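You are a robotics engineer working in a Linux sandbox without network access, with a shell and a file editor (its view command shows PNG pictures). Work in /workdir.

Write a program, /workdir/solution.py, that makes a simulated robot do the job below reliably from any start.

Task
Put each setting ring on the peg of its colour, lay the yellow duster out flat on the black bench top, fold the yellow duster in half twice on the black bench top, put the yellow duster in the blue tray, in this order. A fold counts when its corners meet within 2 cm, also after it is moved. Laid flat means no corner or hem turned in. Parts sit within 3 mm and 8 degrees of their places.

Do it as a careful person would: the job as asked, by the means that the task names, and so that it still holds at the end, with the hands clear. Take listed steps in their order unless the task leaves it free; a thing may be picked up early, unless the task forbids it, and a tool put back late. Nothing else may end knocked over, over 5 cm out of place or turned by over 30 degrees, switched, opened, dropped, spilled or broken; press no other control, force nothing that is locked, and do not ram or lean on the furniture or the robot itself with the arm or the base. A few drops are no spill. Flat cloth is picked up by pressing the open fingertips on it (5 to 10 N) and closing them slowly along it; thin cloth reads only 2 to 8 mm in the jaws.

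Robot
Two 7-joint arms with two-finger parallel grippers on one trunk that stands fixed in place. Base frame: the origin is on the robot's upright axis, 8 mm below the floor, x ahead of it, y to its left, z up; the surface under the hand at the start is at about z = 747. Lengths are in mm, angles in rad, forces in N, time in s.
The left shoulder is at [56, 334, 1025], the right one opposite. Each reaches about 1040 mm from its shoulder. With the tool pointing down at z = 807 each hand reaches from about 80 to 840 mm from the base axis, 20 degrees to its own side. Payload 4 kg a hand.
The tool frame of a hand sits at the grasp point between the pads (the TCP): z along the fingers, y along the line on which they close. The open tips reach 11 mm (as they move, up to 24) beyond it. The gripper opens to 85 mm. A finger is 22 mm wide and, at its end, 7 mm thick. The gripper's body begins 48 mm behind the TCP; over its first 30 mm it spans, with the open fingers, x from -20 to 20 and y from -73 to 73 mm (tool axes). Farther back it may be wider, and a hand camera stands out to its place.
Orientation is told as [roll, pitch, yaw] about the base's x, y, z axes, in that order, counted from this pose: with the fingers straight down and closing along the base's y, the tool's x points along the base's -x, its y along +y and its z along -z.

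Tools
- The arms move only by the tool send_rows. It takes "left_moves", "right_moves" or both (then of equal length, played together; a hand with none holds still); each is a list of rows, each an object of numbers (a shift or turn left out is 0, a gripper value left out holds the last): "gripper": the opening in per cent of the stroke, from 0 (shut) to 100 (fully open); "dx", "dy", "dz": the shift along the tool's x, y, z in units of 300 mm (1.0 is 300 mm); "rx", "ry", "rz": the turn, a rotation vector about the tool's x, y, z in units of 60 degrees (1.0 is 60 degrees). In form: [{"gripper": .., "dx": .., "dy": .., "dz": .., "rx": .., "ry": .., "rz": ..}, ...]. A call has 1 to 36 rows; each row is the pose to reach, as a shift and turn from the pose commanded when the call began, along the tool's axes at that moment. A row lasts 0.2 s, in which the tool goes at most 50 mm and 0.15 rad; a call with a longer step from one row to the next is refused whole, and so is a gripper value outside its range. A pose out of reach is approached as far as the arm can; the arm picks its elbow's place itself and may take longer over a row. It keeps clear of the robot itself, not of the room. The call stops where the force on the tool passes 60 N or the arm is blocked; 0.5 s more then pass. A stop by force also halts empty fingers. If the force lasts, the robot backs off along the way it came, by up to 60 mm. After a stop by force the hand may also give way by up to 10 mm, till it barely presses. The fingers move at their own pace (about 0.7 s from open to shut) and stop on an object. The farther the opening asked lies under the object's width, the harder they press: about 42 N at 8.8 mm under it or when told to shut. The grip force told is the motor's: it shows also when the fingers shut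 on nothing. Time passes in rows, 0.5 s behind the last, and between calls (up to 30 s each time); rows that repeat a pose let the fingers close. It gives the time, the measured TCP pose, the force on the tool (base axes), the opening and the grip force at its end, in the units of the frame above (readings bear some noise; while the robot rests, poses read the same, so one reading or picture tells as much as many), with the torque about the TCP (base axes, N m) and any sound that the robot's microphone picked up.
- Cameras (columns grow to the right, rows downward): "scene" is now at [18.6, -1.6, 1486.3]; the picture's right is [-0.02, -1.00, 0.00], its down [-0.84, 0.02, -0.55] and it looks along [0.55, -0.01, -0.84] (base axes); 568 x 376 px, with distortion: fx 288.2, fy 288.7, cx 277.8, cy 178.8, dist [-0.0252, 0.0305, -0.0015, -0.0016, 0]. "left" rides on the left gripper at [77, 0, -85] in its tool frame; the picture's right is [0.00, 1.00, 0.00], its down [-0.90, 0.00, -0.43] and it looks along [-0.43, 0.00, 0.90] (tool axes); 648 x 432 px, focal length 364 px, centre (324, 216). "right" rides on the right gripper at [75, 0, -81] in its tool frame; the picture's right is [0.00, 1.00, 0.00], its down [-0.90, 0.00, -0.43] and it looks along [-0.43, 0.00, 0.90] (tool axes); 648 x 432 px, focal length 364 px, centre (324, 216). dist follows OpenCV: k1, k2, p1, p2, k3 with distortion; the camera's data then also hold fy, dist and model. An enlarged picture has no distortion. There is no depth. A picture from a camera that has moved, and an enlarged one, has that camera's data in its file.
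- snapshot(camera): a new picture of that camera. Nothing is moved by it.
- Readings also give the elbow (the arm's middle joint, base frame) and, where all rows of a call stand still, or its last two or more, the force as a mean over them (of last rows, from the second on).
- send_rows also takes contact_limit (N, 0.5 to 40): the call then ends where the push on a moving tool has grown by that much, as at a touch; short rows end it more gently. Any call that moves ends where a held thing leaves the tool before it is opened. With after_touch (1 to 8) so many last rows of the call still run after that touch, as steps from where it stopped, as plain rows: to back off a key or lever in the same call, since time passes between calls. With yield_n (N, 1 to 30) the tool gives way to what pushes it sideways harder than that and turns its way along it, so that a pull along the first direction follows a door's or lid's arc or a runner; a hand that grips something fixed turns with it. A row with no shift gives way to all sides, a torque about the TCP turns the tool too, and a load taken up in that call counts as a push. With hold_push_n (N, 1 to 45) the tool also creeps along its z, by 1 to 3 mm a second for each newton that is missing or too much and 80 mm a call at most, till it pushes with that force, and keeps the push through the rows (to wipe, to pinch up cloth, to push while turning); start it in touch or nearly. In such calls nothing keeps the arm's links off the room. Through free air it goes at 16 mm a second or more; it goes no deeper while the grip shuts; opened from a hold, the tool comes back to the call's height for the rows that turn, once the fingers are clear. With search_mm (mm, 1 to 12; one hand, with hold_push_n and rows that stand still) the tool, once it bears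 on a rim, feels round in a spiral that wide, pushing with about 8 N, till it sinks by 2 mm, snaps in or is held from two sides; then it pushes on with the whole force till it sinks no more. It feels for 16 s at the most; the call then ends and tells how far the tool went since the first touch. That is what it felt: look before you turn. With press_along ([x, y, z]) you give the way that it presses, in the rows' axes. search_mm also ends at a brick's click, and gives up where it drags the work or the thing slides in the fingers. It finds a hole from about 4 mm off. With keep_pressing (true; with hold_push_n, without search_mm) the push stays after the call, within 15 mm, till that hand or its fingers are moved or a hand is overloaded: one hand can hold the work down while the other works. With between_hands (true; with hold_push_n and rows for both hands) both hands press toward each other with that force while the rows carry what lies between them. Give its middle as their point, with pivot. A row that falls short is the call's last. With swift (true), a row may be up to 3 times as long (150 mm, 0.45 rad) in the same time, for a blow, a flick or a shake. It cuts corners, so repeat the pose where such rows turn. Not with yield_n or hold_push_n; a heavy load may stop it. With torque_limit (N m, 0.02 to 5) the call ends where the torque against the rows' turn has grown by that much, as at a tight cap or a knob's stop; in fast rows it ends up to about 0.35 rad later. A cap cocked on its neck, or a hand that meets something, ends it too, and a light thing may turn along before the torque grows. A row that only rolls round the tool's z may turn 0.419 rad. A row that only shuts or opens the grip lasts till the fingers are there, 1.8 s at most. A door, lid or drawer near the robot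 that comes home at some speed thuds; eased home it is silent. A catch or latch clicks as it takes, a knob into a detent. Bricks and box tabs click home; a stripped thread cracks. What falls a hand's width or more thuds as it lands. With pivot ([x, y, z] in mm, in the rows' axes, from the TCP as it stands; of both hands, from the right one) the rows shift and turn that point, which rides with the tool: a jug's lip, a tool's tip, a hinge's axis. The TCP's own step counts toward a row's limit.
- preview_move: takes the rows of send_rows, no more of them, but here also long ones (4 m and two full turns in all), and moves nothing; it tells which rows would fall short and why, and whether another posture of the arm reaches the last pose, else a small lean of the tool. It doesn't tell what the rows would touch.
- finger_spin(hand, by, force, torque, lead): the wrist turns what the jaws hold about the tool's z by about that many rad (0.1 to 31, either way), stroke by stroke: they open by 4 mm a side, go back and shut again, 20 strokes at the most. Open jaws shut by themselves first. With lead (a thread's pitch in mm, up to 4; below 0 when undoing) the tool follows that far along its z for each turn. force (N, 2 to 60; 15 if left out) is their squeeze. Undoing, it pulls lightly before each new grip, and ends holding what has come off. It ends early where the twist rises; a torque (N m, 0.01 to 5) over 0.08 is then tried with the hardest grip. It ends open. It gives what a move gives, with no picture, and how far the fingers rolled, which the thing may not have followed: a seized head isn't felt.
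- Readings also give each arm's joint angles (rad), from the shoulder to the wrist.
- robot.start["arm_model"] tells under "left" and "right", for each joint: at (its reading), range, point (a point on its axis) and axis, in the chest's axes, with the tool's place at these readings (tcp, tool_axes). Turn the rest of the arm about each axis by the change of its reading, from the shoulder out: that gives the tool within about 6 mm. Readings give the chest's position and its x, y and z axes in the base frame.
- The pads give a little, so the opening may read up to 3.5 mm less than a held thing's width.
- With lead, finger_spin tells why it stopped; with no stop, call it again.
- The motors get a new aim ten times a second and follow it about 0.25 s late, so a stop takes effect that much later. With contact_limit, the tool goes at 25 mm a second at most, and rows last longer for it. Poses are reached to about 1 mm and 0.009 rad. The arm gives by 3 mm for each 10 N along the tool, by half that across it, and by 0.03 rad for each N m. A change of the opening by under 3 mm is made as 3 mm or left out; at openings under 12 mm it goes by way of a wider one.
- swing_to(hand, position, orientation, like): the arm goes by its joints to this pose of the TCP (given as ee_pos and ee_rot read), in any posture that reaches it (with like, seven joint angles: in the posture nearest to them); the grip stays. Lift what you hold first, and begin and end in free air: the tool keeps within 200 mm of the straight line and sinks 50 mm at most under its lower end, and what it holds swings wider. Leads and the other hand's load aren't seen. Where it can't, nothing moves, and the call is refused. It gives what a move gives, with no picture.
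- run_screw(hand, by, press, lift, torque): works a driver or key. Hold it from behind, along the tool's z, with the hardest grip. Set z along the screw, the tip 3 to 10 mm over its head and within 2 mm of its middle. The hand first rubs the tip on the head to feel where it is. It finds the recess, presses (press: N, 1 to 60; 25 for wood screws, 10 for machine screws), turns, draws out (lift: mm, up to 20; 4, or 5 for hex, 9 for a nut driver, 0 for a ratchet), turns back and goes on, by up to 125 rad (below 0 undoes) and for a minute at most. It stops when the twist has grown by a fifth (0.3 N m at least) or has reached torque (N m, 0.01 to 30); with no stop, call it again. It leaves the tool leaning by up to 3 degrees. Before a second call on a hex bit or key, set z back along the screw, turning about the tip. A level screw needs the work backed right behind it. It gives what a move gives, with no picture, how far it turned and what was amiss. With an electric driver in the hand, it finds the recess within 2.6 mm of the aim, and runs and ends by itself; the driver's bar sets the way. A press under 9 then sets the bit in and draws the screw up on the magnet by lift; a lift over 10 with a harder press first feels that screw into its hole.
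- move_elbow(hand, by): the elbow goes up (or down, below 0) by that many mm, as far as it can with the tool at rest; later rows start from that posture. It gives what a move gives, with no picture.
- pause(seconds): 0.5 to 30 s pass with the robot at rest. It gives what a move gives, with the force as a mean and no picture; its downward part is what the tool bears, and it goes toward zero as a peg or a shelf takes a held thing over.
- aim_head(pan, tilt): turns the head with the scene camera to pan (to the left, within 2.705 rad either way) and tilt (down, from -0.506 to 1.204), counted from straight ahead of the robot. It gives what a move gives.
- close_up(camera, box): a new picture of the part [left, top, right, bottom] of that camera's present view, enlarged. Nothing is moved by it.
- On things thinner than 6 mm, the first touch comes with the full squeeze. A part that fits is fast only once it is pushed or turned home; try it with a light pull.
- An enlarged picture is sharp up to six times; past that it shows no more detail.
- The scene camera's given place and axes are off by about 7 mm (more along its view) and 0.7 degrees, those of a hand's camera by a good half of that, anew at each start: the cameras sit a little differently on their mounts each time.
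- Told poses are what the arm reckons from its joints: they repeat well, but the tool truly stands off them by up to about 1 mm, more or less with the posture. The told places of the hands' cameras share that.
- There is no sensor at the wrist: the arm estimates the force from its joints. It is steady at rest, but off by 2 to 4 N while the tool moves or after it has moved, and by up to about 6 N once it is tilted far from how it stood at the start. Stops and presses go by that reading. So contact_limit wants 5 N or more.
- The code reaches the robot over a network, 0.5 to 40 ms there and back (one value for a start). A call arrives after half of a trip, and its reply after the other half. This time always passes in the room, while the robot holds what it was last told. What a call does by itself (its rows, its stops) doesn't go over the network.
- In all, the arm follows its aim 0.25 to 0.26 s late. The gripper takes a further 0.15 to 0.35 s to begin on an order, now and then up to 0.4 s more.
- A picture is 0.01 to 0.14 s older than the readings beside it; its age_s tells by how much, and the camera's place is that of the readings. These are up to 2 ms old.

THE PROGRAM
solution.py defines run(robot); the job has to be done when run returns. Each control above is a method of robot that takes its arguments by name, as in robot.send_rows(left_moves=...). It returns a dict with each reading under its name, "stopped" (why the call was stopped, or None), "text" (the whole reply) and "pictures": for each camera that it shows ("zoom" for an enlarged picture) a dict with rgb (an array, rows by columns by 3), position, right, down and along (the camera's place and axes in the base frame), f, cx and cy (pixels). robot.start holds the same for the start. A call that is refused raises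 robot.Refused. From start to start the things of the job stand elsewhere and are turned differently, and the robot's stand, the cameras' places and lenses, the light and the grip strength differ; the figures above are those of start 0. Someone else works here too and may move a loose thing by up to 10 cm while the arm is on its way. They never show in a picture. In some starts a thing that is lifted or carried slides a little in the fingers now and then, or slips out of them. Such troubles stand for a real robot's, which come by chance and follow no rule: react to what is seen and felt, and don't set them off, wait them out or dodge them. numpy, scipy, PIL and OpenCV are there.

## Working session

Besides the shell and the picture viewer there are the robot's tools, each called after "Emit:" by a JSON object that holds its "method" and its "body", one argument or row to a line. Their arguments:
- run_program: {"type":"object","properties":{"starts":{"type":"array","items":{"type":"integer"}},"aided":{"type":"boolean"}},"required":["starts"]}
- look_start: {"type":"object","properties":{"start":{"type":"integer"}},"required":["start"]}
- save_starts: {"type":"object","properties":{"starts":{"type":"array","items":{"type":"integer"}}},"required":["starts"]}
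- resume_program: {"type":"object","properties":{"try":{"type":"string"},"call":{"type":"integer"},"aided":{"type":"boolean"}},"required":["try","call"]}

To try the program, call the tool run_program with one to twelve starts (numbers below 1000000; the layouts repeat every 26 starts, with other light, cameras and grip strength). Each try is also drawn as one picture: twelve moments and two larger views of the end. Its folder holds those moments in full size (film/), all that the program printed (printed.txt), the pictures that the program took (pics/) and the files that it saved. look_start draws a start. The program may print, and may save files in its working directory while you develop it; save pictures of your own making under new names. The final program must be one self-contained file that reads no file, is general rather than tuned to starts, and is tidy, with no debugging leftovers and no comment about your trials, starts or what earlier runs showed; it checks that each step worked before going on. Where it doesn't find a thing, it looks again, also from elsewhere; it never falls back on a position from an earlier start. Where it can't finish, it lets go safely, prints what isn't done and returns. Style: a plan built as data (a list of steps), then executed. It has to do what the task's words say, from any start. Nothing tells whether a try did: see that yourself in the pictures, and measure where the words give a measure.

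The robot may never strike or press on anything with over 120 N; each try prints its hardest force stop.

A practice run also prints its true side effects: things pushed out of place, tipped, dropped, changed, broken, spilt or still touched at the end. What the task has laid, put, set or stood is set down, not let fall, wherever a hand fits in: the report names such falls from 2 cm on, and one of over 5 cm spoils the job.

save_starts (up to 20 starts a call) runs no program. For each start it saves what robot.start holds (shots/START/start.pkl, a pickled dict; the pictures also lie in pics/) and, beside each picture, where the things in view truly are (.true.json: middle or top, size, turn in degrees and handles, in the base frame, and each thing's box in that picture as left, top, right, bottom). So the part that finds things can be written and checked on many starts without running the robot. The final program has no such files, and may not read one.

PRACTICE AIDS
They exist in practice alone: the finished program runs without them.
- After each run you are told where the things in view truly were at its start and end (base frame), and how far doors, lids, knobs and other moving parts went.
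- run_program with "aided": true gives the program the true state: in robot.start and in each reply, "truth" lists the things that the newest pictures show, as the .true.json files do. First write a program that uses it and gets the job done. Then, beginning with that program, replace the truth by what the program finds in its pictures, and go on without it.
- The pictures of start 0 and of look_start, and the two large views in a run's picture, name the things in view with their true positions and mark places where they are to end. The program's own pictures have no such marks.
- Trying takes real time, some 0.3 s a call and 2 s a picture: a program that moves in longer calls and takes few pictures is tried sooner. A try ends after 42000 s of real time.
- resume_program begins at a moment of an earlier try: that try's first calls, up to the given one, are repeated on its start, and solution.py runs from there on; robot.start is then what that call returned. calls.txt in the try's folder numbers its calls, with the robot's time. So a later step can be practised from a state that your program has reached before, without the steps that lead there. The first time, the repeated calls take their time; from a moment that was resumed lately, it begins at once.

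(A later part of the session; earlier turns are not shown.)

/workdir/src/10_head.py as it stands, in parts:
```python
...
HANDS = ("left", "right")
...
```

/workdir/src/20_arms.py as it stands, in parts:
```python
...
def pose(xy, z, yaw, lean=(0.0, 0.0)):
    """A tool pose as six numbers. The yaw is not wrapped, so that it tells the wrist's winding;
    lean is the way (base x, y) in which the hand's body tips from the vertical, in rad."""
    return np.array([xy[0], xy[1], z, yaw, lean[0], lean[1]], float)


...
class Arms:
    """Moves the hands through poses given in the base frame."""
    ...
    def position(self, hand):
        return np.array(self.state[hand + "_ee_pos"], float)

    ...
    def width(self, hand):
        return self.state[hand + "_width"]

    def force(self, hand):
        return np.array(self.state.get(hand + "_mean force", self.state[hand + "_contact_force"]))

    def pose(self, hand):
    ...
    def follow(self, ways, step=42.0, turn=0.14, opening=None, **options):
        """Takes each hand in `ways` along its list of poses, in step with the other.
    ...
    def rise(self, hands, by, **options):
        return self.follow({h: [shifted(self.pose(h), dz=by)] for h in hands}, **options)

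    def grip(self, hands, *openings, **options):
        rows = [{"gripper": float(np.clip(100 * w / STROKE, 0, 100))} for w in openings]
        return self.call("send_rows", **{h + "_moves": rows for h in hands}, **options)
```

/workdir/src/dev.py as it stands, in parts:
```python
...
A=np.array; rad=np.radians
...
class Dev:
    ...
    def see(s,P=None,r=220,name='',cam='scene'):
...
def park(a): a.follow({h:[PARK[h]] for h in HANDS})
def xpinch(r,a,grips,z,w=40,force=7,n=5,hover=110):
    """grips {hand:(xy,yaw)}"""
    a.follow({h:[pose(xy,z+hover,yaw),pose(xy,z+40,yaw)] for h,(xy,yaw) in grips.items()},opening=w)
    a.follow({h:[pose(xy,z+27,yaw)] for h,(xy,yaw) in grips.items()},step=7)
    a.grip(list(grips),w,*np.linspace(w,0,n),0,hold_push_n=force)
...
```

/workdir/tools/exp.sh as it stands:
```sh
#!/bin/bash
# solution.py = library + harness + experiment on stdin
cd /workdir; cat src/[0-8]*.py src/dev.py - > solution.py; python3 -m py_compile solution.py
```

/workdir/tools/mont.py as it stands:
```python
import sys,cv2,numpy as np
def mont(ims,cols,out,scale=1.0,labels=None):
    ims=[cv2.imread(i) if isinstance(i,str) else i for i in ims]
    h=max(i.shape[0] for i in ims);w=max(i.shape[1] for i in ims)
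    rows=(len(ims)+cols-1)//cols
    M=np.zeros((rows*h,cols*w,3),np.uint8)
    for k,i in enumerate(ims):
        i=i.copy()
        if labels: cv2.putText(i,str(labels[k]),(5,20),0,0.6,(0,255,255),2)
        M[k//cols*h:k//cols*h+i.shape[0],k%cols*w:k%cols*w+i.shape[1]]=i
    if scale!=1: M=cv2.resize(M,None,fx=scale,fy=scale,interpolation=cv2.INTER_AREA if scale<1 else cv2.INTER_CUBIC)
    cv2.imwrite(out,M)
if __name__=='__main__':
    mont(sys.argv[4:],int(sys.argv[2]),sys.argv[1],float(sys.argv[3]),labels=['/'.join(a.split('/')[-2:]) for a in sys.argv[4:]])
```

Emit:
{"method": "resume_program", "body": {
  "try": "011_start3",
  "call": 41,
  "aided": true
}}

```text
start 3: the program ran to its end; ended at 112 s after 15 calls; force stops 0; side effects: none; picture: runs/018_start3/film.png
truly, at the start (base frame, mm): wooden peg stand middle [649.0, 282.0, 751.0], turned 119.0 degrees; white-banded setting ring middle [493.0, 508.0, 739.0], turned 89.0 degrees; blue-banded setting ring middle [476.0, 345.0, 739.0], turned 65.0 degrees; green-banded setting ring middle [618.0, 474.0, 739.0], turned 40.0 degrees; red-banded setting ring middle [414.0, 344.0, 739.0], turned 134.0 degrees; yellow duster middle [741.0, -23.0, 754.0], its own corners [[682.0, 19.0, 733.0], [662.0, -119.0, 733.0], [776.0, 4.0, 793.0], [758.0, 110.0, 733.0]], 20% lying open; black bench top top [639.0, 21.0, 732.0], turned -92.0 degrees; tray top [576.0, -284.0, 736.0], turned -91.0 degrees; blue tray middle [576.0, -284.0, 745.0], turned -91.0 degrees
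truly, at the end (base frame, mm): wooden peg stand middle [649.0, 282.0, 751.0], turned 119.0 degrees; white-banded setting ring middle [493.0, 508.0, 739.0], turned 89.0 degrees; blue-banded setting ring middle [476.0, 345.0, 739.0], turned 65.0 degrees; green-banded setting ring middle [618.0, 474.0, 739.0], turned 40.0 degrees; red-banded setting ring middle [414.0, 344.0, 739.0], turned 134.0 degrees; yellow duster middle [486.0, 39.0, 735.0], its own corners [[559.0, 221.0, 738.0], [568.0, -133.0, 736.0], [577.0, -132.0, 742.0], [569.0, 211.0, 733.0]], 50% lying open; black bench top top [639.0, 21.0, 732.0], turned -92.0 degrees; tray top [576.0, -284.0, 736.0], turned -91.0 degrees; blue tray middle [576.0, -284.0, 745.0], turned -91.0 degrees
   duster  [[250, 212, 733], [257, -139, 733], [605, -133, 740], [597, 210, 733]] open 1.0 top 742.0 
>> 2 send_ 14 2s t87.9 | l [423.8, 161.4, 771.9] y-89 F[-0.2, 1.2, 0.0] w40.3 e167 j-1.6 | r [429.9, -86.2, 771.8] y91 F[1.4, 1.1, -0.4] w39.7 e-50 j-1.4
>> 3 send_ 2 1s t88.8 | l [425.1, 160.3, 758.7] y-89 F[0.8, 0.1, 0.0] w40.3 e160 j-1.6 | r [430.0, -86.2, 759.3] y91 F[1.6, -0.2, 0.8] w39.7 e-46 j-1.3
>> 4 send_ 7 50s t100.9 | l [425.8, 160.4, 757.0] y-89 F[-0.95, 0.16, 6.85] w2.3 e161 j-1.6 | r [431.5, -86.0, 757.7] y91 F[0.26, -0.13, 6.88] w2.3 e-47 j-1.3
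   duster  [[267, 212, 733], [276, -139, 733], [590, -133, 740], [582, 210, 733]] open 0.9 top 753.0 
   duster pinch [[267, 212, 733], [276, -139, 733], [590, -133, 740], [582, 210, 733]] open 0.9 top 753.0 
>> 7 send_ 12 12s t103.9 | l [583.8, 163.8, 942.3] y-89 F[-1.0, 0.9, -1.2] w2.3 e188 j-1.6 | r [589.4, -82.5, 941.7] y92 F[-0.1, -0.3, 0.3] w2.3 e-94 j-1.6
   duster hang [[611, 214, 763], [616, -127, 760], [623, -127, 759], [609, 206, 764]] open 0.1 top 932.0 
>> 9 send_ 11 12s t106.8 | l [409.9, 161.3, 770.2] y-89 F[0.2, 0.8, 1.3] w2.3 e162 j-1.6 | r [415.5, -85.1, 770.7] y91 F[0.4, 0.4, 1.7] w2.3 e-51 j-1.4
   duster laid [[559, 221, 737], [568, -133, 736], [577, -132, 742], [569, 211, 733]] open 0.48 top 761.0 
   duster  [[559, 221, 737], [568, -133, 736], [577, -132, 742], [569, 211, 733]] open 0.48 top 761.0 
>> 12 send_ 1 4s t108.2 | l [410.4, 161.3, 770.5] y-89 F[1.39, 1.22, 0.07] w40.3 e161 j-1.6 | r [415.6, -84.7, 769.8] y91 F[0.92, 0.35, 1.4] w40.3 e-51 j-1.4
>> 13 send_ 2 1s t109.2 | l [409.7, 160.8, 826.3] y-89 F[-0.8, 0.5, 1.3] w39.9 e179 j-1.6 | r [415.6, -86.5, 826.8] y91 F[1.6, 1.1, 0.1] w40.3 e-70 j-1.5
>> 14 send_ 12 2s t112.5 | l [330.1, 400.1, 1030.3] y180 F[-0.2, 0.3, 0.0] w40.3 e343 j0.2 | r [329.1, -400.0, 1029.0] y-180 F[0.4, 1.0, 0.0] w40.3 e-379 j0.1
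   duster fold [[559, 221, 738], [568, -133, 736], [577, -132, 742], [569, 211, 733]] open 0.5 top 749.0
```

```bash
cd /workdir; python3 tools/mont.py tmp/a.png 3 0.75 $(ls runs/018_start3/v*.png | tail -6)
```

```text
(no output)
```

View /workdir/tmp/a.png

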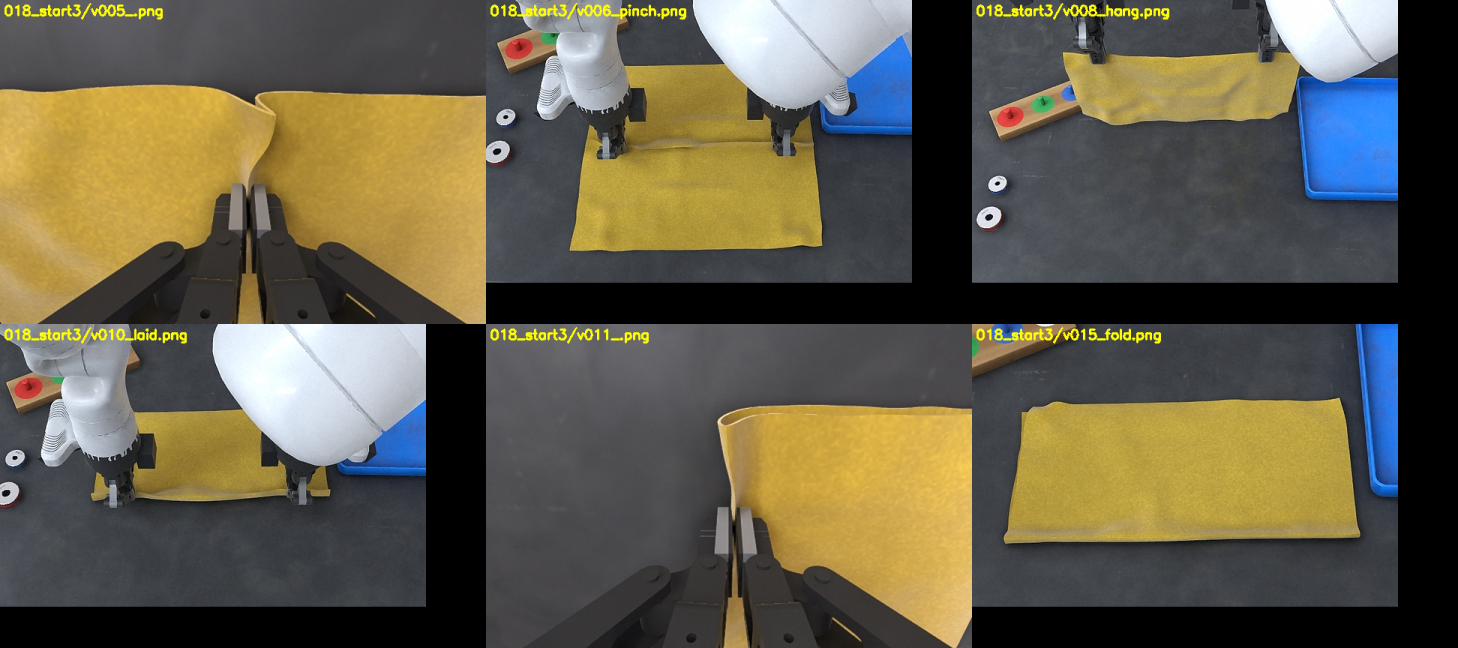

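```bash
cd /workdir; tail -2 runs/018_start3/calls.txt | cut -c1-100; tools/exp.sh <<'E'
def run(robot):
    r=Dev(robot); a=Arms(r); z=732; r.see(); C=r.C
    M=A([482,43.]); n=A([0,-1.]); H=['left']
    G={'left':(M-n*5,np.pi)}
    xpinch(r,a,G,z,w=44)
    r.see(cam='left'); r.see((450,40,z),220,'pinch')
    def pair(pts,**kw): return a.follow({h:[pose(G[h][0]+n*d,z+24+hh,G[h][1]) for d,hh in pts] for h in H},**kw)
    pair([(0,60),(-30,190),(-110,190)],step=30)
    r.see((480,140,z+80),180,'hang')
    pair([(-90,165),(50,25),(65,15)],step=28)
    r.see((480,40,z),180,'laid'); r.see(cam='left')
    a.grip(H,44); pair([(65,70)])
    park(a); r.see((480,40,z),120,'fold')
E
```

```text
55 112.5 s send_rows
56 112.5 s close_up
```

Emit:
{"method": "resume_program", "body": {
  "try": "018_start3",
  "call": 56,
  "aided": true
}}

```text
start 3: the program ran to its end; ended at 136 s after 15 calls; force stops 0; side effects: none; picture: runs/019_start3/film.png
truly, at the start (base frame, mm): wooden peg stand middle [649.0, 282.0, 751.0], turned 119.0 degrees; white-banded setting ring middle [493.0, 508.0, 739.0], turned 89.0 degrees; blue-banded setting ring middle [476.0, 345.0, 739.0], turned 65.0 degrees; green-banded setting ring middle [618.0, 474.0, 739.0], turned 40.0 degrees; red-banded setting ring middle [414.0, 344.0, 739.0], turned 134.0 degrees; yellow duster middle [741.0, -23.0, 754.0], its own corners [[682.0, 19.0, 733.0], [662.0, -119.0, 733.0], [776.0, 4.0, 793.0], [758.0, 110.0, 733.0]], 20% lying open; black bench top top [639.0, 21.0, 732.0], turned -92.0 degrees; tray top [576.0, -284.0, 736.0], turned -91.0 degrees; blue tray middle [576.0, -284.0, 745.0], turned -91.0 degrees
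truly, at the end (base frame, mm): wooden peg stand middle [649.0, 282.0, 751.0], turned 119.0 degrees; white-banded setting ring middle [493.0, 508.0, 739.0], turned 89.0 degrees; blue-banded setting ring middle [476.0, 345.0, 739.0], turned 65.0 degrees; green-banded setting ring middle [618.0, 474.0, 739.0], turned 40.0 degrees; red-banded setting ring middle [414.0, 344.0, 739.0], turned 134.0 degrees; yellow duster middle [482.0, 49.0, 744.0], its own corners [[544.0, 142.0, 740.0], [534.0, 135.0, 734.0], [537.0, 126.0, 733.0], [553.0, 132.0, 733.0]], 24% lying open; black bench top top [639.0, 21.0, 732.0], turned -92.0 degrees; tray top [576.0, -284.0, 736.0], turned -91.0 degrees; blue tray middle [576.0, -284.0, 745.0], turned -91.0 degrees
   duster  [[559, 221, 738], [568, -133, 736], [577, -132, 742], [569, 211, 733]] open 0.5 top 749.0 
>> 2 send_ 13 2s t115.6 | l [481.5, 46.4, 771.9] y180 F[-1.6, 0.6, 0.6] w44.3 e130 j-0.4
>> 3 send_ 2 1s t116.5 | l [481.6, 48.4, 759.8] y180 F[-0.9, 1.2, -1.6] w44.3 e128 j-0.4
>> 4 send_ 7 54s t124.0 | l [484.2, 46.9, 757.9] y180 F[-0.07, 1.13, 6.8] w3.1 e127 j-0.4
   duster  [[556, 208, 737], [564, -114, 735], [573, -113, 742], [565, 193, 733]] open 0.44 top 773.0 
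   duster pinch [[556, 208, 737], [564, -114, 735], [573, -113, 742], [565, 193, 733]] open 0.44 top 773.0 
>> 7 send_ 10 15s t126.6 | l [480.5, 158.7, 941.5] y180 F[-0.7, 1.1, 0.3] w3.1 e233 j-0.2
   duster hang [[534, 182, 752], [534, 134, 751], [539, 131, 749], [544, 177, 769]] open 0.09 top 935.0 
>> 9 send_ 11 17s t129.3 | l [483.3, -16.1, 770.7] y-180 F[-1.2, 0.6, 0.7] w3.1 e97 j-0.5
   duster laid [[544, 141, 740], [534, 135, 734], [537, 126, 733], [553, 131, 733]] open 0.23 top 764.0 
   duster  [[544, 141, 740], [534, 135, 734], [537, 126, 733], [553, 131, 733]] open 0.23 top 764.0 
>> 12 send_ 1 9s t131.2 | l [483.3, -16.6, 770.9] y-180 F[-1.1, 1.44, 0.93] w44.3 e97 j-0.5
>> 13 send_ 2 2s t132.1 | l [481.1, -16.8, 825.4] y-180 F[-0.6, 1.0, 0.3] w44.3 e114 j-0.5
>> 14 send_ 12 2s t135.8 | l [330.1, 398.8, 1030.9] y-180 F[0.2, 0.4, 0.3] w44.3 e343 j0.2 | r [330.4, -399.9, 1030.1] y180 F[-0.4, 0.1, 0.4] w40.3 e-381 j0.1
   duster fold [[544, 142, 740], [534, 135, 734], [537, 126, 733], [553, 132, 733]] open 0.24 top 769.0
```

```bash
cd /workdir; python3 tools/mont.py tmp/a.png 3 0.75 $(ls runs/019_start3/v*.png | tail -6)
```

```text
(no output)
```

View /workdir/tmp/a.png

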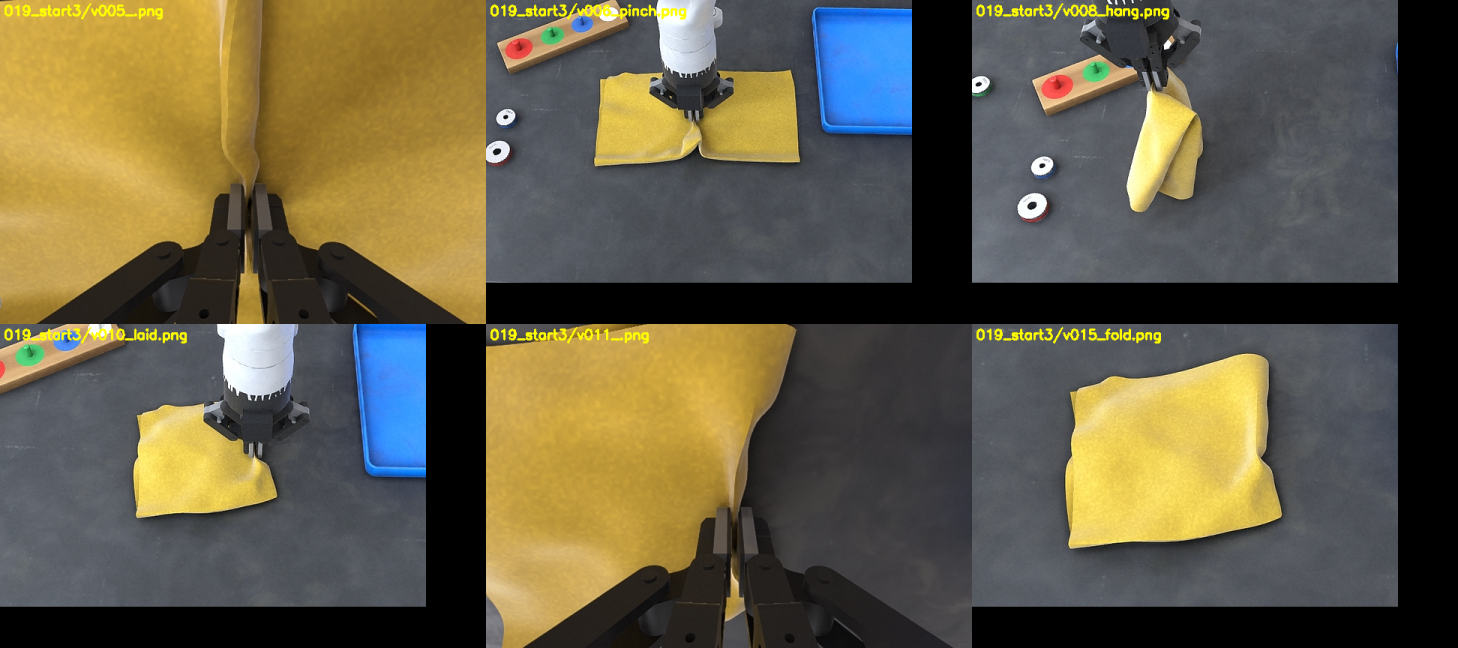

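```bash
cd /workdir; tools/exp.sh <<'E'
def run(robot):
    r=Dev(robot); a=Arms(r); z=732; r.see(); C=r.C
    M=A([482,43.]); n=A([0,-1.]); H=HANDS
    G={'left':(M-n*5+[58,0],np.pi),'right':(M-n*5-[58,0],2*np.pi)}
    a.follow({'left':[pose((540,200),z+130,np.pi)],'right':[pose((424,-100),z+130,2*np.pi)]})
    xpinch(r,a,G,z,w=36)
    r.see(cam='left'); r.see((450,40,z),220,'pinch')
    def pair(pts,**kw): return a.follow({h:[pose(G[h][0]+n*d,z+24+hh,G[h][1]) for d,hh in pts] for h in H},**kw)
    pair([(0,60),(-30,185),(-110,185)],step=30)
    r.see((480,140,z+80),180,'hang')
    pair([(-90,165),(50,25),(65,15)],step=28)
    r.see((480,40,z),180,'laid'); r.see(cam='left')
    a.grip(H,44); pair([(65,70)])
    a.follow({'left':[pose((540,200),z+130,np.pi)],'right':[pose((424,-100),z+130,2*np.pi)]})
    park(a); r.see((480,40,z),120,'fold')
E
```

```text
(no output)
```

Emit:
{"method": "resume_program", "body": {
  "try": "018_start3",
  "call": 56,
  "aided": true
}}

```text
start 3: the program ran to its end; ended at 139 s after 17 calls; force stops 0; side effects: none; picture: runs/020_start3/film.png
truly, at the start (base frame, mm): wooden peg stand middle [649.0, 282.0, 751.0], turned 119.0 degrees; white-banded setting ring middle [493.0, 508.0, 739.0], turned 89.0 degrees; blue-banded setting ring middle [476.0, 345.0, 739.0], turned 65.0 degrees; green-banded setting ring middle [618.0, 474.0, 739.0], turned 40.0 degrees; red-banded setting ring middle [414.0, 344.0, 739.0], turned 134.0 degrees; yellow duster middle [741.0, -23.0, 754.0], its own corners [[682.0, 19.0, 733.0], [662.0, -119.0, 733.0], [776.0, 4.0, 793.0], [758.0, 110.0, 733.0]], 20% lying open; black bench top top [639.0, 21.0, 732.0], turned -92.0 degrees; tray top [576.0, -284.0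, 736.0], turned -91.0 degrees; blue tray middle [576.0, -284.0, 745.0], turned -91.0 degrees
truly, at the end (base frame, mm): wooden peg stand middle [649.0, 282.0, 751.0], turned 119.0 degrees; white-banded setting ring middle [493.0, 508.0, 739.0], turned 89.0 degrees; blue-banded setting ring middle [476.0, 345.0, 739.0], turned 65.0 degrees; green-banded setting ring middle [618.0, 474.0, 739.0], turned 40.0 degrees; red-banded setting ring middle [414.0, 344.0, 739.0], turned 134.0 degrees; yellow duster middle [450.0, 62.0, 744.0], its own corners [[440.0, 190.0, 743.0], [434.0, 58.0, 733.0], [595.0, 96.0, 733.0], [539.0, 125.0, 733.0]], 33% lying open; black bench top top [639.0, 21.0, 732.0], turned -92.0 degrees; tray top [576.0, -284.0, 736.0], turned -91.0 degrees; blue tray middle [576.0, -284.0, 745.0], turned -91.0 degrees
   duster  [[559, 221, 738], [568, -133, 736], [577, -132, 742], [569, 211, 733]] open 0.5 top 749.0 
>> 2 send_ 23 3s t117.6 | l [539.1, 198.6, 862.1] y180 F[-0.4, 0.9, 1.1] w40.3 e215 j-0.0 | r [425.5, -100.2, 861.6] y-0 F[1.0, 1.1, 0.4] w40.3 e-179 j2.8
>> 3 send_ 6 2s t120.1 | l [540.4, 48.4, 772.4] y180 F[-0.6, 0.6, -0.3] w36.3 e152 j-0.4 | r [423.2, 47.4, 772.1] y0 F[1.4, 1.5, 0.1] w36.3 e-69 j2.6
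>> 4 send_ 2 2s t121.0 | l [540.0, 47.6, 758.9] y180 F[-0.2, 0.1, 0.2] w35.9 e149 j-0.4 | r [424.2, 47.6, 759.3] y-0 F[1.4, -0.6, 0.8] w36.3 e-66 j2.6
>> 5 send_ 7 18s t123.9 | l [540.4, 47.3, 757.9] y180 F[-1.33, 2.43, 6.37] w2.1 e148 j-0.4 | r [426.9, 49.6, 758.4] y-0 F[1.57, -0.07, 6.46] w2.1 e-66 j2.6
   duster  [[556, 205, 738], [563, -128, 741], [591, -104, 738], [566, 194, 733]] open 0.47 top 748.0 
   duster pinch [[556, 205, 738], [563, -128, 741], [591, -104, 738], [566, 194, 733]] open 0.47 top 748.0 
>> 8 send_ 10 24s t127.6 | l [538.5, 157.9, 937.8] y180 F[-2.4, 0.7, 0.0] w2.1 e329 j-0.6 | r [421.6, 156.6, 935.5] y0 F[3.2, -0.6, -0.9] w2.1 e-60 j2.4
   duster hang [[414, 225, 744], [429, 73, 744], [592, 143, 772], [531, 161, 758]] open 0.15 top 925.0 
>> 10 send_ 10 15s t130.1 | l [541.3, -16.4, 770.1] y180 F[-3.0, 1.3, 0.1] w2.1 e195 j-0.9 | r [423.6, -16.6, 771.0] y0 F[4.0, 1.0, 0.5] w2.1 e-104 j2.7
   duster laid [[437, 187, 742], [433, 57, 733], [595, 100, 733], [538, 127, 733]] open 0.31 top 767.0 
   duster  [[437, 187, 742], [433, 57, 733], [595, 100, 733], [538, 127, 733]] open 0.31 top 767.0 
>> 13 send_ 1 9s t131.5 | l [541.8, -16.7, 770.5] y180 F[-0.98, 1.79, 0.48] w44.1 e195 j-0.9 | r [423.8, -16.4, 771.0] y0 F[0.69, 1.24, 0.38] w44.3 e-105 j2.7
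>> 14 send_ 2 2s t132.4 | l [539.2, -16.8, 825.2] y-180 F[-0.3, 1.3, -0.7] w43.7 e206 j-0.9 | r [423.6, -17.6, 826.3] y-0 F[1.2, 1.0, 0.0] w44.3 e-123 j2.7
>> 15 send_ 6 1s t134.2 | l [541.0, 200.3, 862.1] y180 F[-0.2, 0.2, -0.5] w44.1 e353 j-0.6 | r [423.6, -99.5, 862.2] y-0 F[1.0, 0.2, 0.1] w44.7 e-179 j2.8
>> 16 send_ 23 3s t139.4 | l [329.4, 398.5, 1030.8] y180 F[0.8, -0.2, -0.3] w44.1 e321 j0.3 | r [331.6, -400.0, 1030.4] y-180 F[0.4, 0.5, 0.6] w44.3 e-379 j0.1
   duster fold [[440, 190, 743], [434, 58, 733], [595, 96, 733], [539, 125, 733]] open 0.33 top 771.0
```

```bash
cd /workdir; python3 tools/mont.py tmp/a.png 3 0.6 $(ls runs/020_start3/v*.png | tail -6)
```

```text
(no output)
```

View /workdir/tmp/a.png

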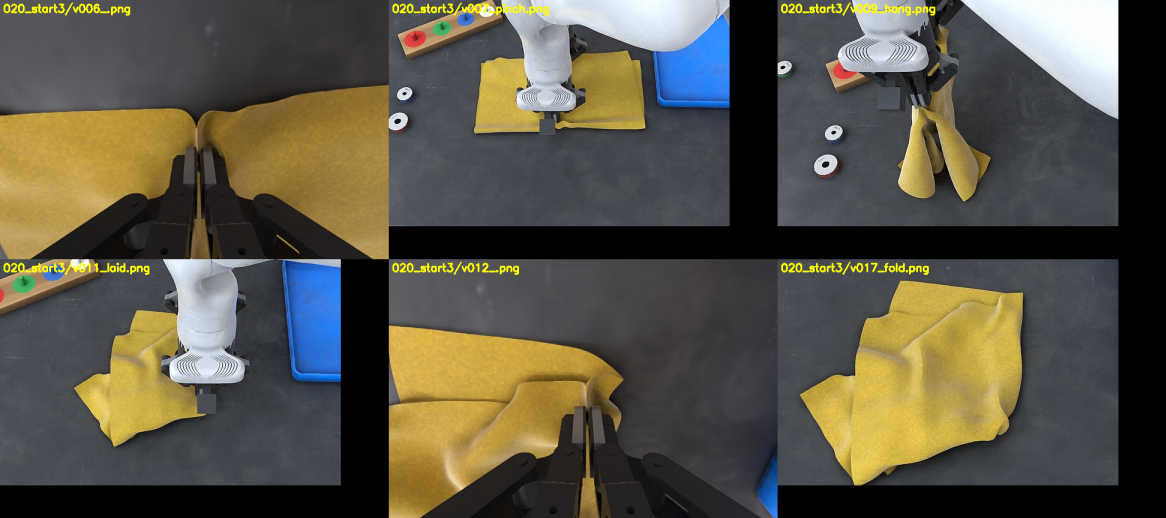

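```bash
cd /workdir; tools/exp.sh <<'E'
def run(robot):
    r=Dev(robot,False); a=Arms(r); z=732; r.see()
    for y,(w,F,n) in zip((150,-70,43,110,-30,70),((44,12,5),(60,7,5),(44,7,1),(44,20,3),(44,4,3),(60,12,2))):
        t=a.state['t']; C=r.C
        xpinch(r,a,{'left':(A([490,y]),np.pi)},z,w=w,force=F,n=n,hover=60)
        wd=a.width('left'); f=a.force('left'); zz=a.position('left')[2]
        r.see(cam='left'); r.snapshot(camera='scene')
        print(y,w,F,n,'width',wd,f,zz,'t',round(a.state['t']-t,1),(r.C-C)[:,1])
        a.grip(['left'],w/2,w,hold_push_n=F); a.rise(['left'],40)
        r.snapshot(camera='scene')
    park(a); r.see((480,40,z),150,'fold')
E
```

```text
(no output)
```

Emit:
{"method": "resume_program", "body": {
  "try": "018_start3",
  "call": 56,
  "aided": true
}}

```text
start 3: the program crashed; ended at 152 s after 32 calls; force stops 0; side effects: none; picture: runs/021_start3/film.png
truly, at the start (base frame, mm): wooden peg stand middle [649.0, 282.0, 751.0], turned 119.0 degrees; white-banded setting ring middle [493.0, 508.0, 739.0], turned 89.0 degrees; blue-banded setting ring middle [476.0, 345.0, 739.0], turned 65.0 degrees; green-banded setting ring middle [618.0, 474.0, 739.0], turned 40.0 degrees; red-banded setting ring middle [414.0, 344.0, 739.0], turned 134.0 degrees; yellow duster middle [741.0, -23.0, 754.0], its own corners [[682.0, 19.0, 733.0], [662.0, -119.0, 733.0], [776.0, 4.0, 793.0], [758.0, 110.0, 733.0]], 20% lying open; black bench top top [639.0, 21.0, 732.0], turned -92.0 degrees; tray top [576.0, -284.0, 736.0], turned -91.0 degrees; blue tray middle [576.0, -284.0, 745.0], turned -91.0 degrees
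truly, at the end (base frame, mm): wooden peg stand middle [649.0, 282.0, 751.0], turned 119.0 degrees; blue-banded setting ring middle [476.0, 345.0, 739.0], turned 65.0 degrees; green-banded setting ring middle [618.0, 474.0, 739.0], turned 40.0 degrees; red-banded setting ring middle [414.0, 344.0, 739.0], turned 134.0 degrees; yellow duster middle [490.0, 34.0, 737.0], its own corners [[564.0, 195.0, 734.0], [574.0, -124.0, 733.0], [582.0, -130.0, 739.0], [565.0, 187.0, 735.0]], 46% lying open; black bench top top [639.0, 21.0, 732.0], turned -92.0 degrees; tray top [576.0, -284.0, 736.0], turned -91.0 degrees; blue tray middle [576.0, -284.0, 745.0], turned -91.0 degrees
150 44 12 5 width 9.2 [-0.5  0.9 11.5] 757.9 t 6.7 [-10.  17.  16. -11.]
-70 60 7 5 width 2.7 [0.1 0.4 5.7] 757.9 t 7.3 [-17.  13.   5. -19.]
43 44 7 1 width 6.1 [-0.3  2.2  7.2] 759.2 t 4.6 [-14.   0.   1. -15.]
110 44 20 3 width 2.7 [-0.9  1.6 18.6] 757.7 t 5.5 [-24.  -3.  -4. -25.]
Traceback (most recent call last):
  File "solution.py", line 243, in run
    a.grip(['left'],w/2,w,hold_push_n=F); a.rise(['left'],40)
                                          ~~~~~~^^^^^^^^^^^^^
  File "solution.py", line 161, in rise
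    return self.follow({h: [shifted(self.pose(h), dz=by)] for h in hands}, **options)
           ~~~~~~~~~~~^^^^^^^^^^^^^^^^^^^^^^^^^^^^^^^^^^^^^^^^^^^^^^^^^^^^^^^^^^^^^^^
  File "solution.py", line 139, in follow
    raise Setback(stopped)
<run_path>.Setback: stopped in row 1 (left hand): the held thing left the tool; the commanded pose is now the measured one
```

```bash
cd /workdir; grep -v snapshot runs/021_start3/log.txt | cut -c1-200; python3 tools/mont.py tmp/a.png 4 0.6 $(ls runs/021_start3/v*.png | tail -4)
```

```text
   duster  [[559, 221, 738], [568, -133, 736], [577, -132, 742], [569, 211, 733]] open 0.5 top 749.0 
>> 2 send_ 11 2s t115.4 | l [489.2, 148.4, 772.6] y180 F[-0.7, 1.8, 0.1] w44.3 e178 j-0.1
>> 3 send_ 2 1s t116.3 | l [490.2, 149.9, 758.5] y180 F[-0.2, 0.2, 0.6] w44.1 e177 j-0.1
>> 4 send_ 7 11s t119.2 | l [492.8, 149.3, 757.9] y-180 F[-0.49, 0.89, 11.48] w9.2 e178 j-0.1
   duster  [[558, 211, 737], [572, -116, 736], [581, -116, 742], [567, 200, 733]] open 0.46 top 762.0 
>> 7 send_ 2 6s t120.7 | l [492.3, 149.7, 755.2] y-180 F[-0.12, 1.67, 9.16] w44.7 e176 j-0.1
>> 8 send_ 1 2s t121.4 | l [489.8, 151.0, 789.7] y-180 F[-0.1, 2.9, 0.8] w44.3 e184 j-0.1
>> 10 send_ 7 1s t123.5 | l [489.4, -71.2, 772.4] y180 F[-0.6, 0.3, -0.1] w60.5 e65 j-0.5
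>> 11 send_ 2 1s t124.4 | l [490.7, -69.9, 758.4] y180 F[-0.4, 0.8, 0.3] w60.5 e63 j-0.5
>> 12 send_ 7 20s t128.7 | l [491.4, -72.0, 757.9] y180 F[0.08, 0.38, 5.73] w2.7 e62 j-0.5
   duster  [[560, 206, 738], [567, -110, 733], [574, -117, 735], [569, 193, 733]] open 0.43 top 767.0 
>> 15 send_ 2 7s t130.5 | l [491.0, -69.9, 752.9] y180 F[0.06, 0.72, 3.98] w60.1 e62 j-0.5
>> 16 send_ 1 3s t131.3 | l [490.7, -70.2, 790.6] y180 F[0.2, -0.1, 2.0] w59.6 e71 j-0.5
>> 18 send_ 4 1s t132.7 | l [489.7, 43.8, 771.8] y-180 F[-0.2, 1.1, -0.3] w43.7 e125 j-0.4
>> 19 send_ 2 1s t133.6 | l [490.2, 42.8, 759.6] y-180 F[-0.2, 0.7, -0.8] w43.7 e122 j-0.4
>> 20 send_ 3 10s t135.9 | l [491.5, 42.1, 759.2] y-180 F[-0.29, 2.19, 7.18] w6.1 e122 j-0.4
   duster  [[560, 192, 737], [573, -119, 733], [582, -125, 740], [569, 178, 733]] open 0.44 top 767.0 
>> 23 send_ 2 6s t137.4 | l [490.5, 42.3, 755.4] y-180 F[0.24, 0.53, 3.7] w44.1 e120 j-0.4
>> 24 send_ 1 3s t138.9 | l [491.2, 41.7, 794.3] y-180 F[1.0, 1.5, 0.2] w44.1 e130 j-0.4
>> 26 send_ 3 1s t140.0 | l [489.7, 110.7, 771.5] y180 F[-0.6, 0.4, 0.9] w44.1 e164 j-0.2
>> 27 send_ 2 2s t140.9 | l [490.0, 109.7, 758.6] y-180 F[0.8, 1.7, -1.1] w44.1 e160 j-0.2
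>> 28 send_ 5 24s t144.4 | l [493.7, 108.3, 757.7] y-180 F[-0.89, 1.59, 18.55] w2.7 e161 j-0.2
   duster  [[561, 182, 744], [574, -123, 733], [583, -130, 739], [567, 167, 745]] open 0.42 top 777.0 
>> 31 send_ 2 21s t150.6 | l [493.7, 107.7, 747.0] y-180 F[-0.48, 1.07, 18.36] w47.7 e159 j-0.2
>> 32 send_ 1 3s t151.5 | l [490.1, 109.6, 775.5] y-180 F[0.6, 2.8, -0.5] w54.0 e165 j-0.3 stopped in row 1 (left hand): the held thing left the tool; the commanded pose is now the measured one
```

View /workdir/tmp/a.png

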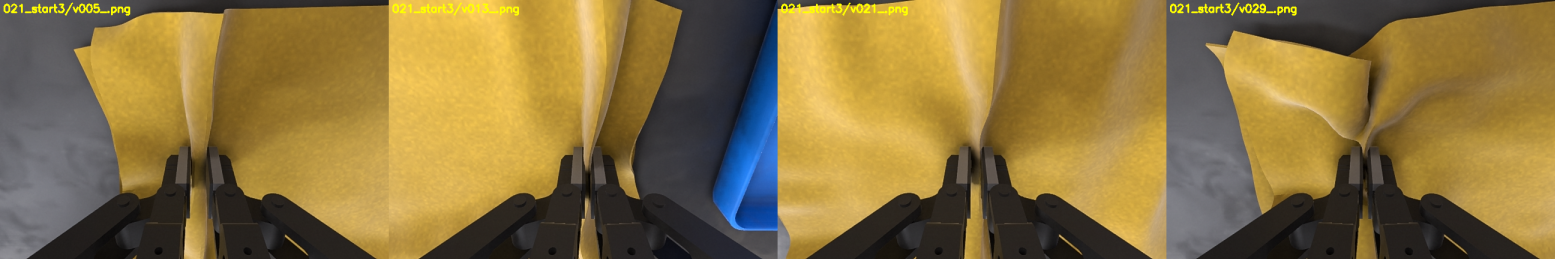

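```bash
cd /workdir; cat >> src/dev.py <<'E'
def zpinch(r,a,grips,z,w=50,force=8,n=5,hover=110):
    a.follow({h:[pose(xy,z+hover,yaw),pose(xy,z+40,yaw)] for h,(xy,yaw) in grips.items()},opening=w)
    a.follow({h:[pose(xy,z+26,yaw)] for h,(xy,yaw) in grips.items()},step=7)
    a.grip(list(grips),w,w,w,hold_push_n=force)
    a.grip(list(grips),*np.linspace(w,0,n+1),0,0,0,hold_push_n=force)
E
tools/exp.sh <<'E'
def run(robot):
    r=Dev(robot); a=Arms(r); z=732; r.see(); C=r.C
    M=A([482,43.]); n=A([0,-1.]); H=HANDS
    G={'left':(M-n*5+[58,0],np.pi),'right':(M-n*5-[58,0],2*np.pi)}
    a.follow({'left':[pose((540,200),z+130,np.pi)],'right':[pose((424,-100),z+130,2*np.pi)]})
    zpinch(r,a,G,z,w=50,force=8)
    r.see(cam='left'); r.see(cam='right')
    def pair(pts,**kw): return a.follow({h:[pose(G[h][0]+n*d,z+24+hh,G[h][1]) for d,hh in pts] for h in H},**kw)
    pair([(0,60),(-30,175),(-110,175)],step=30)
    r.see((480,140,z+80),180,'hang')
    pair([(-90,155),(40,25),(55,15)],step=28)
    r.see(cam='left'); r.see(cam='right')
    a.grip(H,50); pair([(55,70)])
    a.follow({'left':[pose((540,200),z+130,np.pi)],'right':[pose((424,-100),z+130,2*np.pi)]})
    park(a); r.see((480,40,z),120,'fold')
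E
```

```text
(no output)
```

Emit:
{"method": "resume_program", "body": {
  "try": "018_start3",
  "call": 56,
  "aided": true
}}

```text
start 3: the program ran to its end; ended at 142 s after 18 calls; force stops 0; side effects: none; picture: runs/022_start3/film.png
truly, at the start (base frame, mm): wooden peg stand middle [649.0, 282.0, 751.0], turned 119.0 degrees; white-banded setting ring middle [493.0, 508.0, 739.0], turned 89.0 degrees; blue-banded setting ring middle [476.0, 345.0, 739.0], turned 65.0 degrees; green-banded setting ring middle [618.0, 474.0, 739.0], turned 40.0 degrees; red-banded setting ring middle [414.0, 344.0, 739.0], turned 134.0 degrees; yellow duster middle [741.0, -23.0, 754.0], its own corners [[682.0, 19.0, 733.0], [662.0, -119.0, 733.0], [776.0, 4.0, 793.0], [758.0, 110.0, 733.0]], 20% lying open; black bench top top [639.0, 21.0, 732.0], turned -92.0 degrees; tray top [576.0, -284.0, 736.0], turned -91.0 degrees; blue tray middle [576.0, -284.0, 745.0], turned -91.0 degrees
truly, at the end (base frame, mm): wooden peg stand middle [649.0, 282.0, 751.0], turned 119.0 degrees; white-banded setting ring middle [493.0, 508.0, 739.0], turned 89.0 degrees; blue-banded setting ring middle [476.0, 345.0, 739.0], turned 65.0 degrees; green-banded setting ring middle [618.0, 474.0, 739.0], turned 40.0 degrees; red-banded setting ring middle [414.0, 344.0, 739.0], turned 134.0 degrees; yellow duster middle [452.0, 66.0, 746.0], its own corners [[497.0, 138.0, 738.0], [384.0, 51.0, 733.0], [569.0, 118.0, 733.0], [562.0, 136.0, 733.0]], 30% lying open; black bench top top [639.0, 21.0, 732.0], turned -92.0 degrees; tray top [576.0, -284.0, 736.0], turned -91.0 degrees; blue tray middle [576.0, -284.0, 745.0], turned -91.0 degrees
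   duster  [[559, 221, 738], [568, -133, 736], [577, -132, 742], [569, 211, 733]] open 0.5 top 749.0 
>> 2 send_ 23 3s t117.6 | l [539.7, 198.0, 862.1] y180 F[0.3, 0.8, 1.5] w40.3 e214 j-0.0 | r [425.6, -99.9, 862.0] y0 F[0.5, 0.9, -0.3] w40.3 e-180 j2.8
>> 3 send_ 6 1s t119.9 | l [539.7, 48.1, 772.2] y180 F[0.7, 0.4, 0.5] w50.4 e139 j-0.4 | r [424.0, 47.2, 771.5] y-0 F[0.1, -0.1, 0.0] w50.4 e-68 j2.6
>> 4 send_ 3 2s t121.0 | l [540.4, 48.3, 758.0] y180 F[-0.3, 1.7, 0.9] w50.4 e137 j-0.4 | r [424.4, 47.8, 758.2] y-0 F[0.7, 0.3, 1.0] w50.4 e-65 j2.6
>> 5 send_ 3 4s t122.1 | l [540.9, 48.3, 754.7] y180 F[-1.55, 2.15, 4.79] w50.4 e135 j-0.4 | r [424.9, 48.3, 755.0] y-0 F[0.34, -0.49, 4.07] w50.4 e-65 j2.6
>> 6 send_ 9 15s t125.6 | l [541.9, 47.0, 757.8] y180 F[-0.58, 1.13, 8.45] w10.1 e137 j-0.4 | r [425.6, 48.3, 758.6] y0 F[1.28, -0.99, 8.86] w9.7 e-68 j2.6
   duster  [[561, 202, 737], [567, -115, 736], [576, -114, 742], [571, 190, 733]] open 0.44 top 755.0 
   duster  [[561, 202, 737], [567, -115, 736], [576, -114, 742], [571, 190, 733]] open 0.44 top 755.0 
>> 9 send_ 9 19s t129.4 | l [538.8, 158.7, 926.1] y-180 F[-1.8, 0.6, 0.9] w8.8 e318 j-0.6 | r [422.5, 158.2, 926.6] y-0 F[0.4, -0.3, -0.8] w9.2 e-59 j2.4
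   duster hang [[503, 146, 744], [375, 73, 740], [574, 128, 751], [565, 163, 764]] open 0.14 top 923.0 
>> 11 send_ 9 11s t131.8 | l [540.2, -7.1, 770.2] y-180 F[0.5, 1.7, 0.3] w8.8 e188 j-0.8 | r [424.4, -7.3, 771.6] y-0 F[0.6, 1.1, 1.0] w9.2 e-99 j2.7
   duster  [[495, 135, 739], [383, 50, 733], [567, 118, 733], [562, 136, 733]] open 0.28 top 780.0 
   duster  [[495, 135, 739], [383, 50, 733], [567, 118, 733], [562, 136, 733]] open 0.28 top 780.0 
>> 14 send_ 1 7s t133.2 | l [540.2, -7.0, 770.6] y-180 F[0.5, 2.68, 1.06] w50.4 e189 j-0.8 | r [424.4, -7.4, 770.9] y-0 F[0.94, 0.94, 0.31] w50.4 e-99 j2.7
>> 15 send_ 2 4s t134.8 | l [540.0, -7.2, 826.3] y180 F[-0.4, 0.7, 0.2] w50.4 e201 j-0.8 | r [424.0, -7.1, 825.1] y-0 F[0.5, -0.4, 0.9] w50.4 e-120 j2.7
>> 16 send_ 6 1s t136.5 | l [539.7, 200.0, 862.2] y180 F[0.1, 1.1, -1.1] w50.4 e337 j-0.5 | r [424.7, -100.1, 862.2] y0 F[1.3, 0.3, 0.2] w50.4 e-184 j2.8
>> 17 send_ 23 4s t142.4 | l [330.8, 398.7, 1031.7] y180 F[-1.7, 1.6, 1.1] w50.4 e325 j0.3 | r [328.1, -399.7, 1031.3] y-180 F[1.3, 0.7, 0.2] w50.4 e-383 j0.1
   duster fold [[497, 138, 738], [384, 51, 733], [569, 118, 733], [562, 136, 733]] open 0.3 top 774.0
```

```bash
cd /workdir; sed -i 's/\*np.linspace(w,0,n+1),0,0,0,hold_push_n/*np.linspace(w,16,n),0,0,0,hold_push_n/' src/dev.py solution.py; grep -n "linspace(w,16" solution.py
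```

```text
239:    a.grip(list(grips),*np.linspace(w,16,n),0,0,0,hold_push_n=force)
```

Emit:
{"method": "resume_program", "body": {
  "try": "018_start3",
  "call": 56,
  "aided": true
}}

```text
start 3: the program ran to its end; ended at 144 s after 18 calls; force stops 0; side effects: none; picture: runs/023_start3/film.png
truly, at the start (base frame, mm): wooden peg stand middle [649.0, 282.0, 751.0], turned 119.0 degrees; white-banded setting ring middle [493.0, 508.0, 739.0], turned 89.0 degrees; blue-banded setting ring middle [476.0, 345.0, 739.0], turned 65.0 degrees; green-banded setting ring middle [618.0, 474.0, 739.0], turned 40.0 degrees; red-banded setting ring middle [414.0, 344.0, 739.0], turned 134.0 degrees; yellow duster middle [741.0, -23.0, 754.0], its own corners [[682.0, 19.0, 733.0], [662.0, -119.0, 733.0], [776.0, 4.0, 793.0], [758.0, 110.0, 733.0]], 20% lying open; black bench top top [639.0, 21.0, 732.0], turned -92.0 degrees; tray top [576.0, -284.0, 736.0], turned -91.0 degrees; blue tray middle [576.0, -284.0, 745.0], turned -91.0 degrees
truly, at the end (base frame, mm): wooden peg stand middle [649.0, 282.0, 751.0], turned 119.0 degrees; white-banded setting ring middle [493.0, 508.0, 739.0], turned 89.0 degrees; blue-banded setting ring middle [476.0, 345.0, 739.0], turned 65.0 degrees; green-banded setting ring middle [618.0, 474.0, 739.0], turned 40.0 degrees; red-banded setting ring middle [414.0, 344.0, 739.0], turned 134.0 degrees; yellow duster middle [449.0, 68.0, 741.0], its own corners [[437.0, 184.0, 741.0], [428.0, 23.0, 733.0], [563.0, 120.0, 733.0], [561.0, 136.0, 733.0]], 31% lying open; black bench top top [639.0, 21.0, 732.0], turned -92.0 degrees; tray top [576.0, -284.0, 736.0], turned -91.0 degrees; blue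 tray middle [576.0, -284.0, 745.0], turned -91.0 degrees
   duster  [[559, 221, 738], [568, -133, 736], [577, -132, 742], [569, 211, 733]] open 0.5 top 749.0 
>> 2 send_ 23 3s t117.6 | l [539.2, 198.9, 862.2] y180 F[-0.2, 1.0, 1.6] w40.3 e215 j-0.0 | r [425.4, -100.5, 861.5] y0 F[0.7, 0.1, -0.2] w40.3 e-179 j2.8
>> 3 send_ 6 2s t119.9 | l [540.8, 47.6, 772.4] y180 F[0.7, 0.6, 0.1] w50.4 e151 j-0.4 | r [424.3, 48.3, 772.2] y0 F[0.8, 1.5, 0.5] w50.4 e-68 j2.6
>> 4 send_ 3 3s t121.0 | l [540.3, 48.0, 758.0] y180 F[-0.5, 2.5, 1.4] w50.4 e149 j-0.4 | r [424.0, 47.6, 757.6] y0 F[0.7, 0.2, 0.1] w50.4 e-66 j2.6
>> 5 send_ 3 3s t122.1 | l [540.4, 47.9, 754.6] y180 F[-1.31, 2.05, 3.69] w50.4 e148 j-0.4 | r [424.4, 48.3, 755.1] y-0 F[0.23, -0.76, 5.0] w50.8 e-65 j2.6
>> 6 send_ 8 23s t127.2 | l [541.5, 46.1, 757.7] y180 F[-0.23, 0.76, 8.04] w9.7 e148 j-0.4 | r [425.1, 48.0, 758.5] y-0 F[0.71, -0.99, 8.46] w8.8 e-67 j2.6
   duster  [[564, 201, 737], [566, -115, 736], [576, -115, 742], [573, 189, 733]] open 0.44 top 755.0 
   duster  [[564, 201, 737], [566, -115, 736], [576, -115, 742], [573, 189, 733]] open 0.44 top 755.0 
>> 9 send_ 9 19s t131.4 | l [539.4, 159.0, 926.9] y-180 F[0.1, 2.3, -1.3] w9.7 e322 j-0.6 | r [424.3, 156.5, 926.3] y0 F[0.5, 0.3, -0.8] w8.4 e-58 j2.4
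   duster hang [[474, 192, 741], [423, 57, 743], [577, 145, 746], [566, 155, 761]] open 0.14 top 918.0 
>> 11 send_ 9 14s t133.9 | l [539.8, -7.0, 770.0] y-180 F[-1.0, 2.1, 1.0] w9.7 e196 j-0.9 | r [423.9, -6.7, 772.1] y0 F[1.6, 1.2, 1.6] w2.7 e-99 j2.7
   duster  [[433, 183, 743], [429, 22, 733], [563, 120, 733], [560, 137, 733]] open 0.28 top 770.0 
   duster  [[433, 183, 743], [429, 22, 733], [563, 120, 733], [560, 137, 733]] open 0.28 top 770.0 
>> 14 send_ 1 8s t136.0 | l [540.5, -6.9, 770.7] y-180 F[-0.89, 1.82, -0.11] w49.6 e194 j-0.9 | r [423.3, -5.9, 770.9] y0 F[1.05, 0.25, 0.82] w50.0 e-97 j2.7
>> 15 send_ 2 3s t136.9 | l [540.0, -6.0, 825.7] y180 F[0.5, 0.3, -1.0] w49.6 e206 j-0.9 | r [424.5, -7.4, 826.9] y0 F[0.6, 0.0, -0.2] w50.0 e-122 j2.7
>> 16 send_ 5 1s t138.6 | l [539.7, 199.7, 861.8] y180 F[-0.6, 0.2, 0.8] w49.6 e343 j-0.6 | r [423.7, -100.1, 861.2] y0 F[1.2, 0.8, 0.1] w50.0 e-182 j2.8
>> 17 send_ 23 3s t143.7 | l [329.7, 399.7, 1030.6] y180 F[-0.2, 0.0, 0.3] w49.6 e324 j0.3 | r [329.2, -399.8, 1029.6] y180 F[0.5, 0.0, 0.5] w50.0 e-381 j0.1
   duster fold [[437, 184, 741], [428, 23, 733], [563, 120, 733], [561, 136, 733]] open 0.31 top 770.0
```

```bash
cd /workdir; python3 tools/mont.py tmp/a.png 3 0.8 $(ls runs/023_start3/v*.png | tail -6)
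```

```text
(no output)
```

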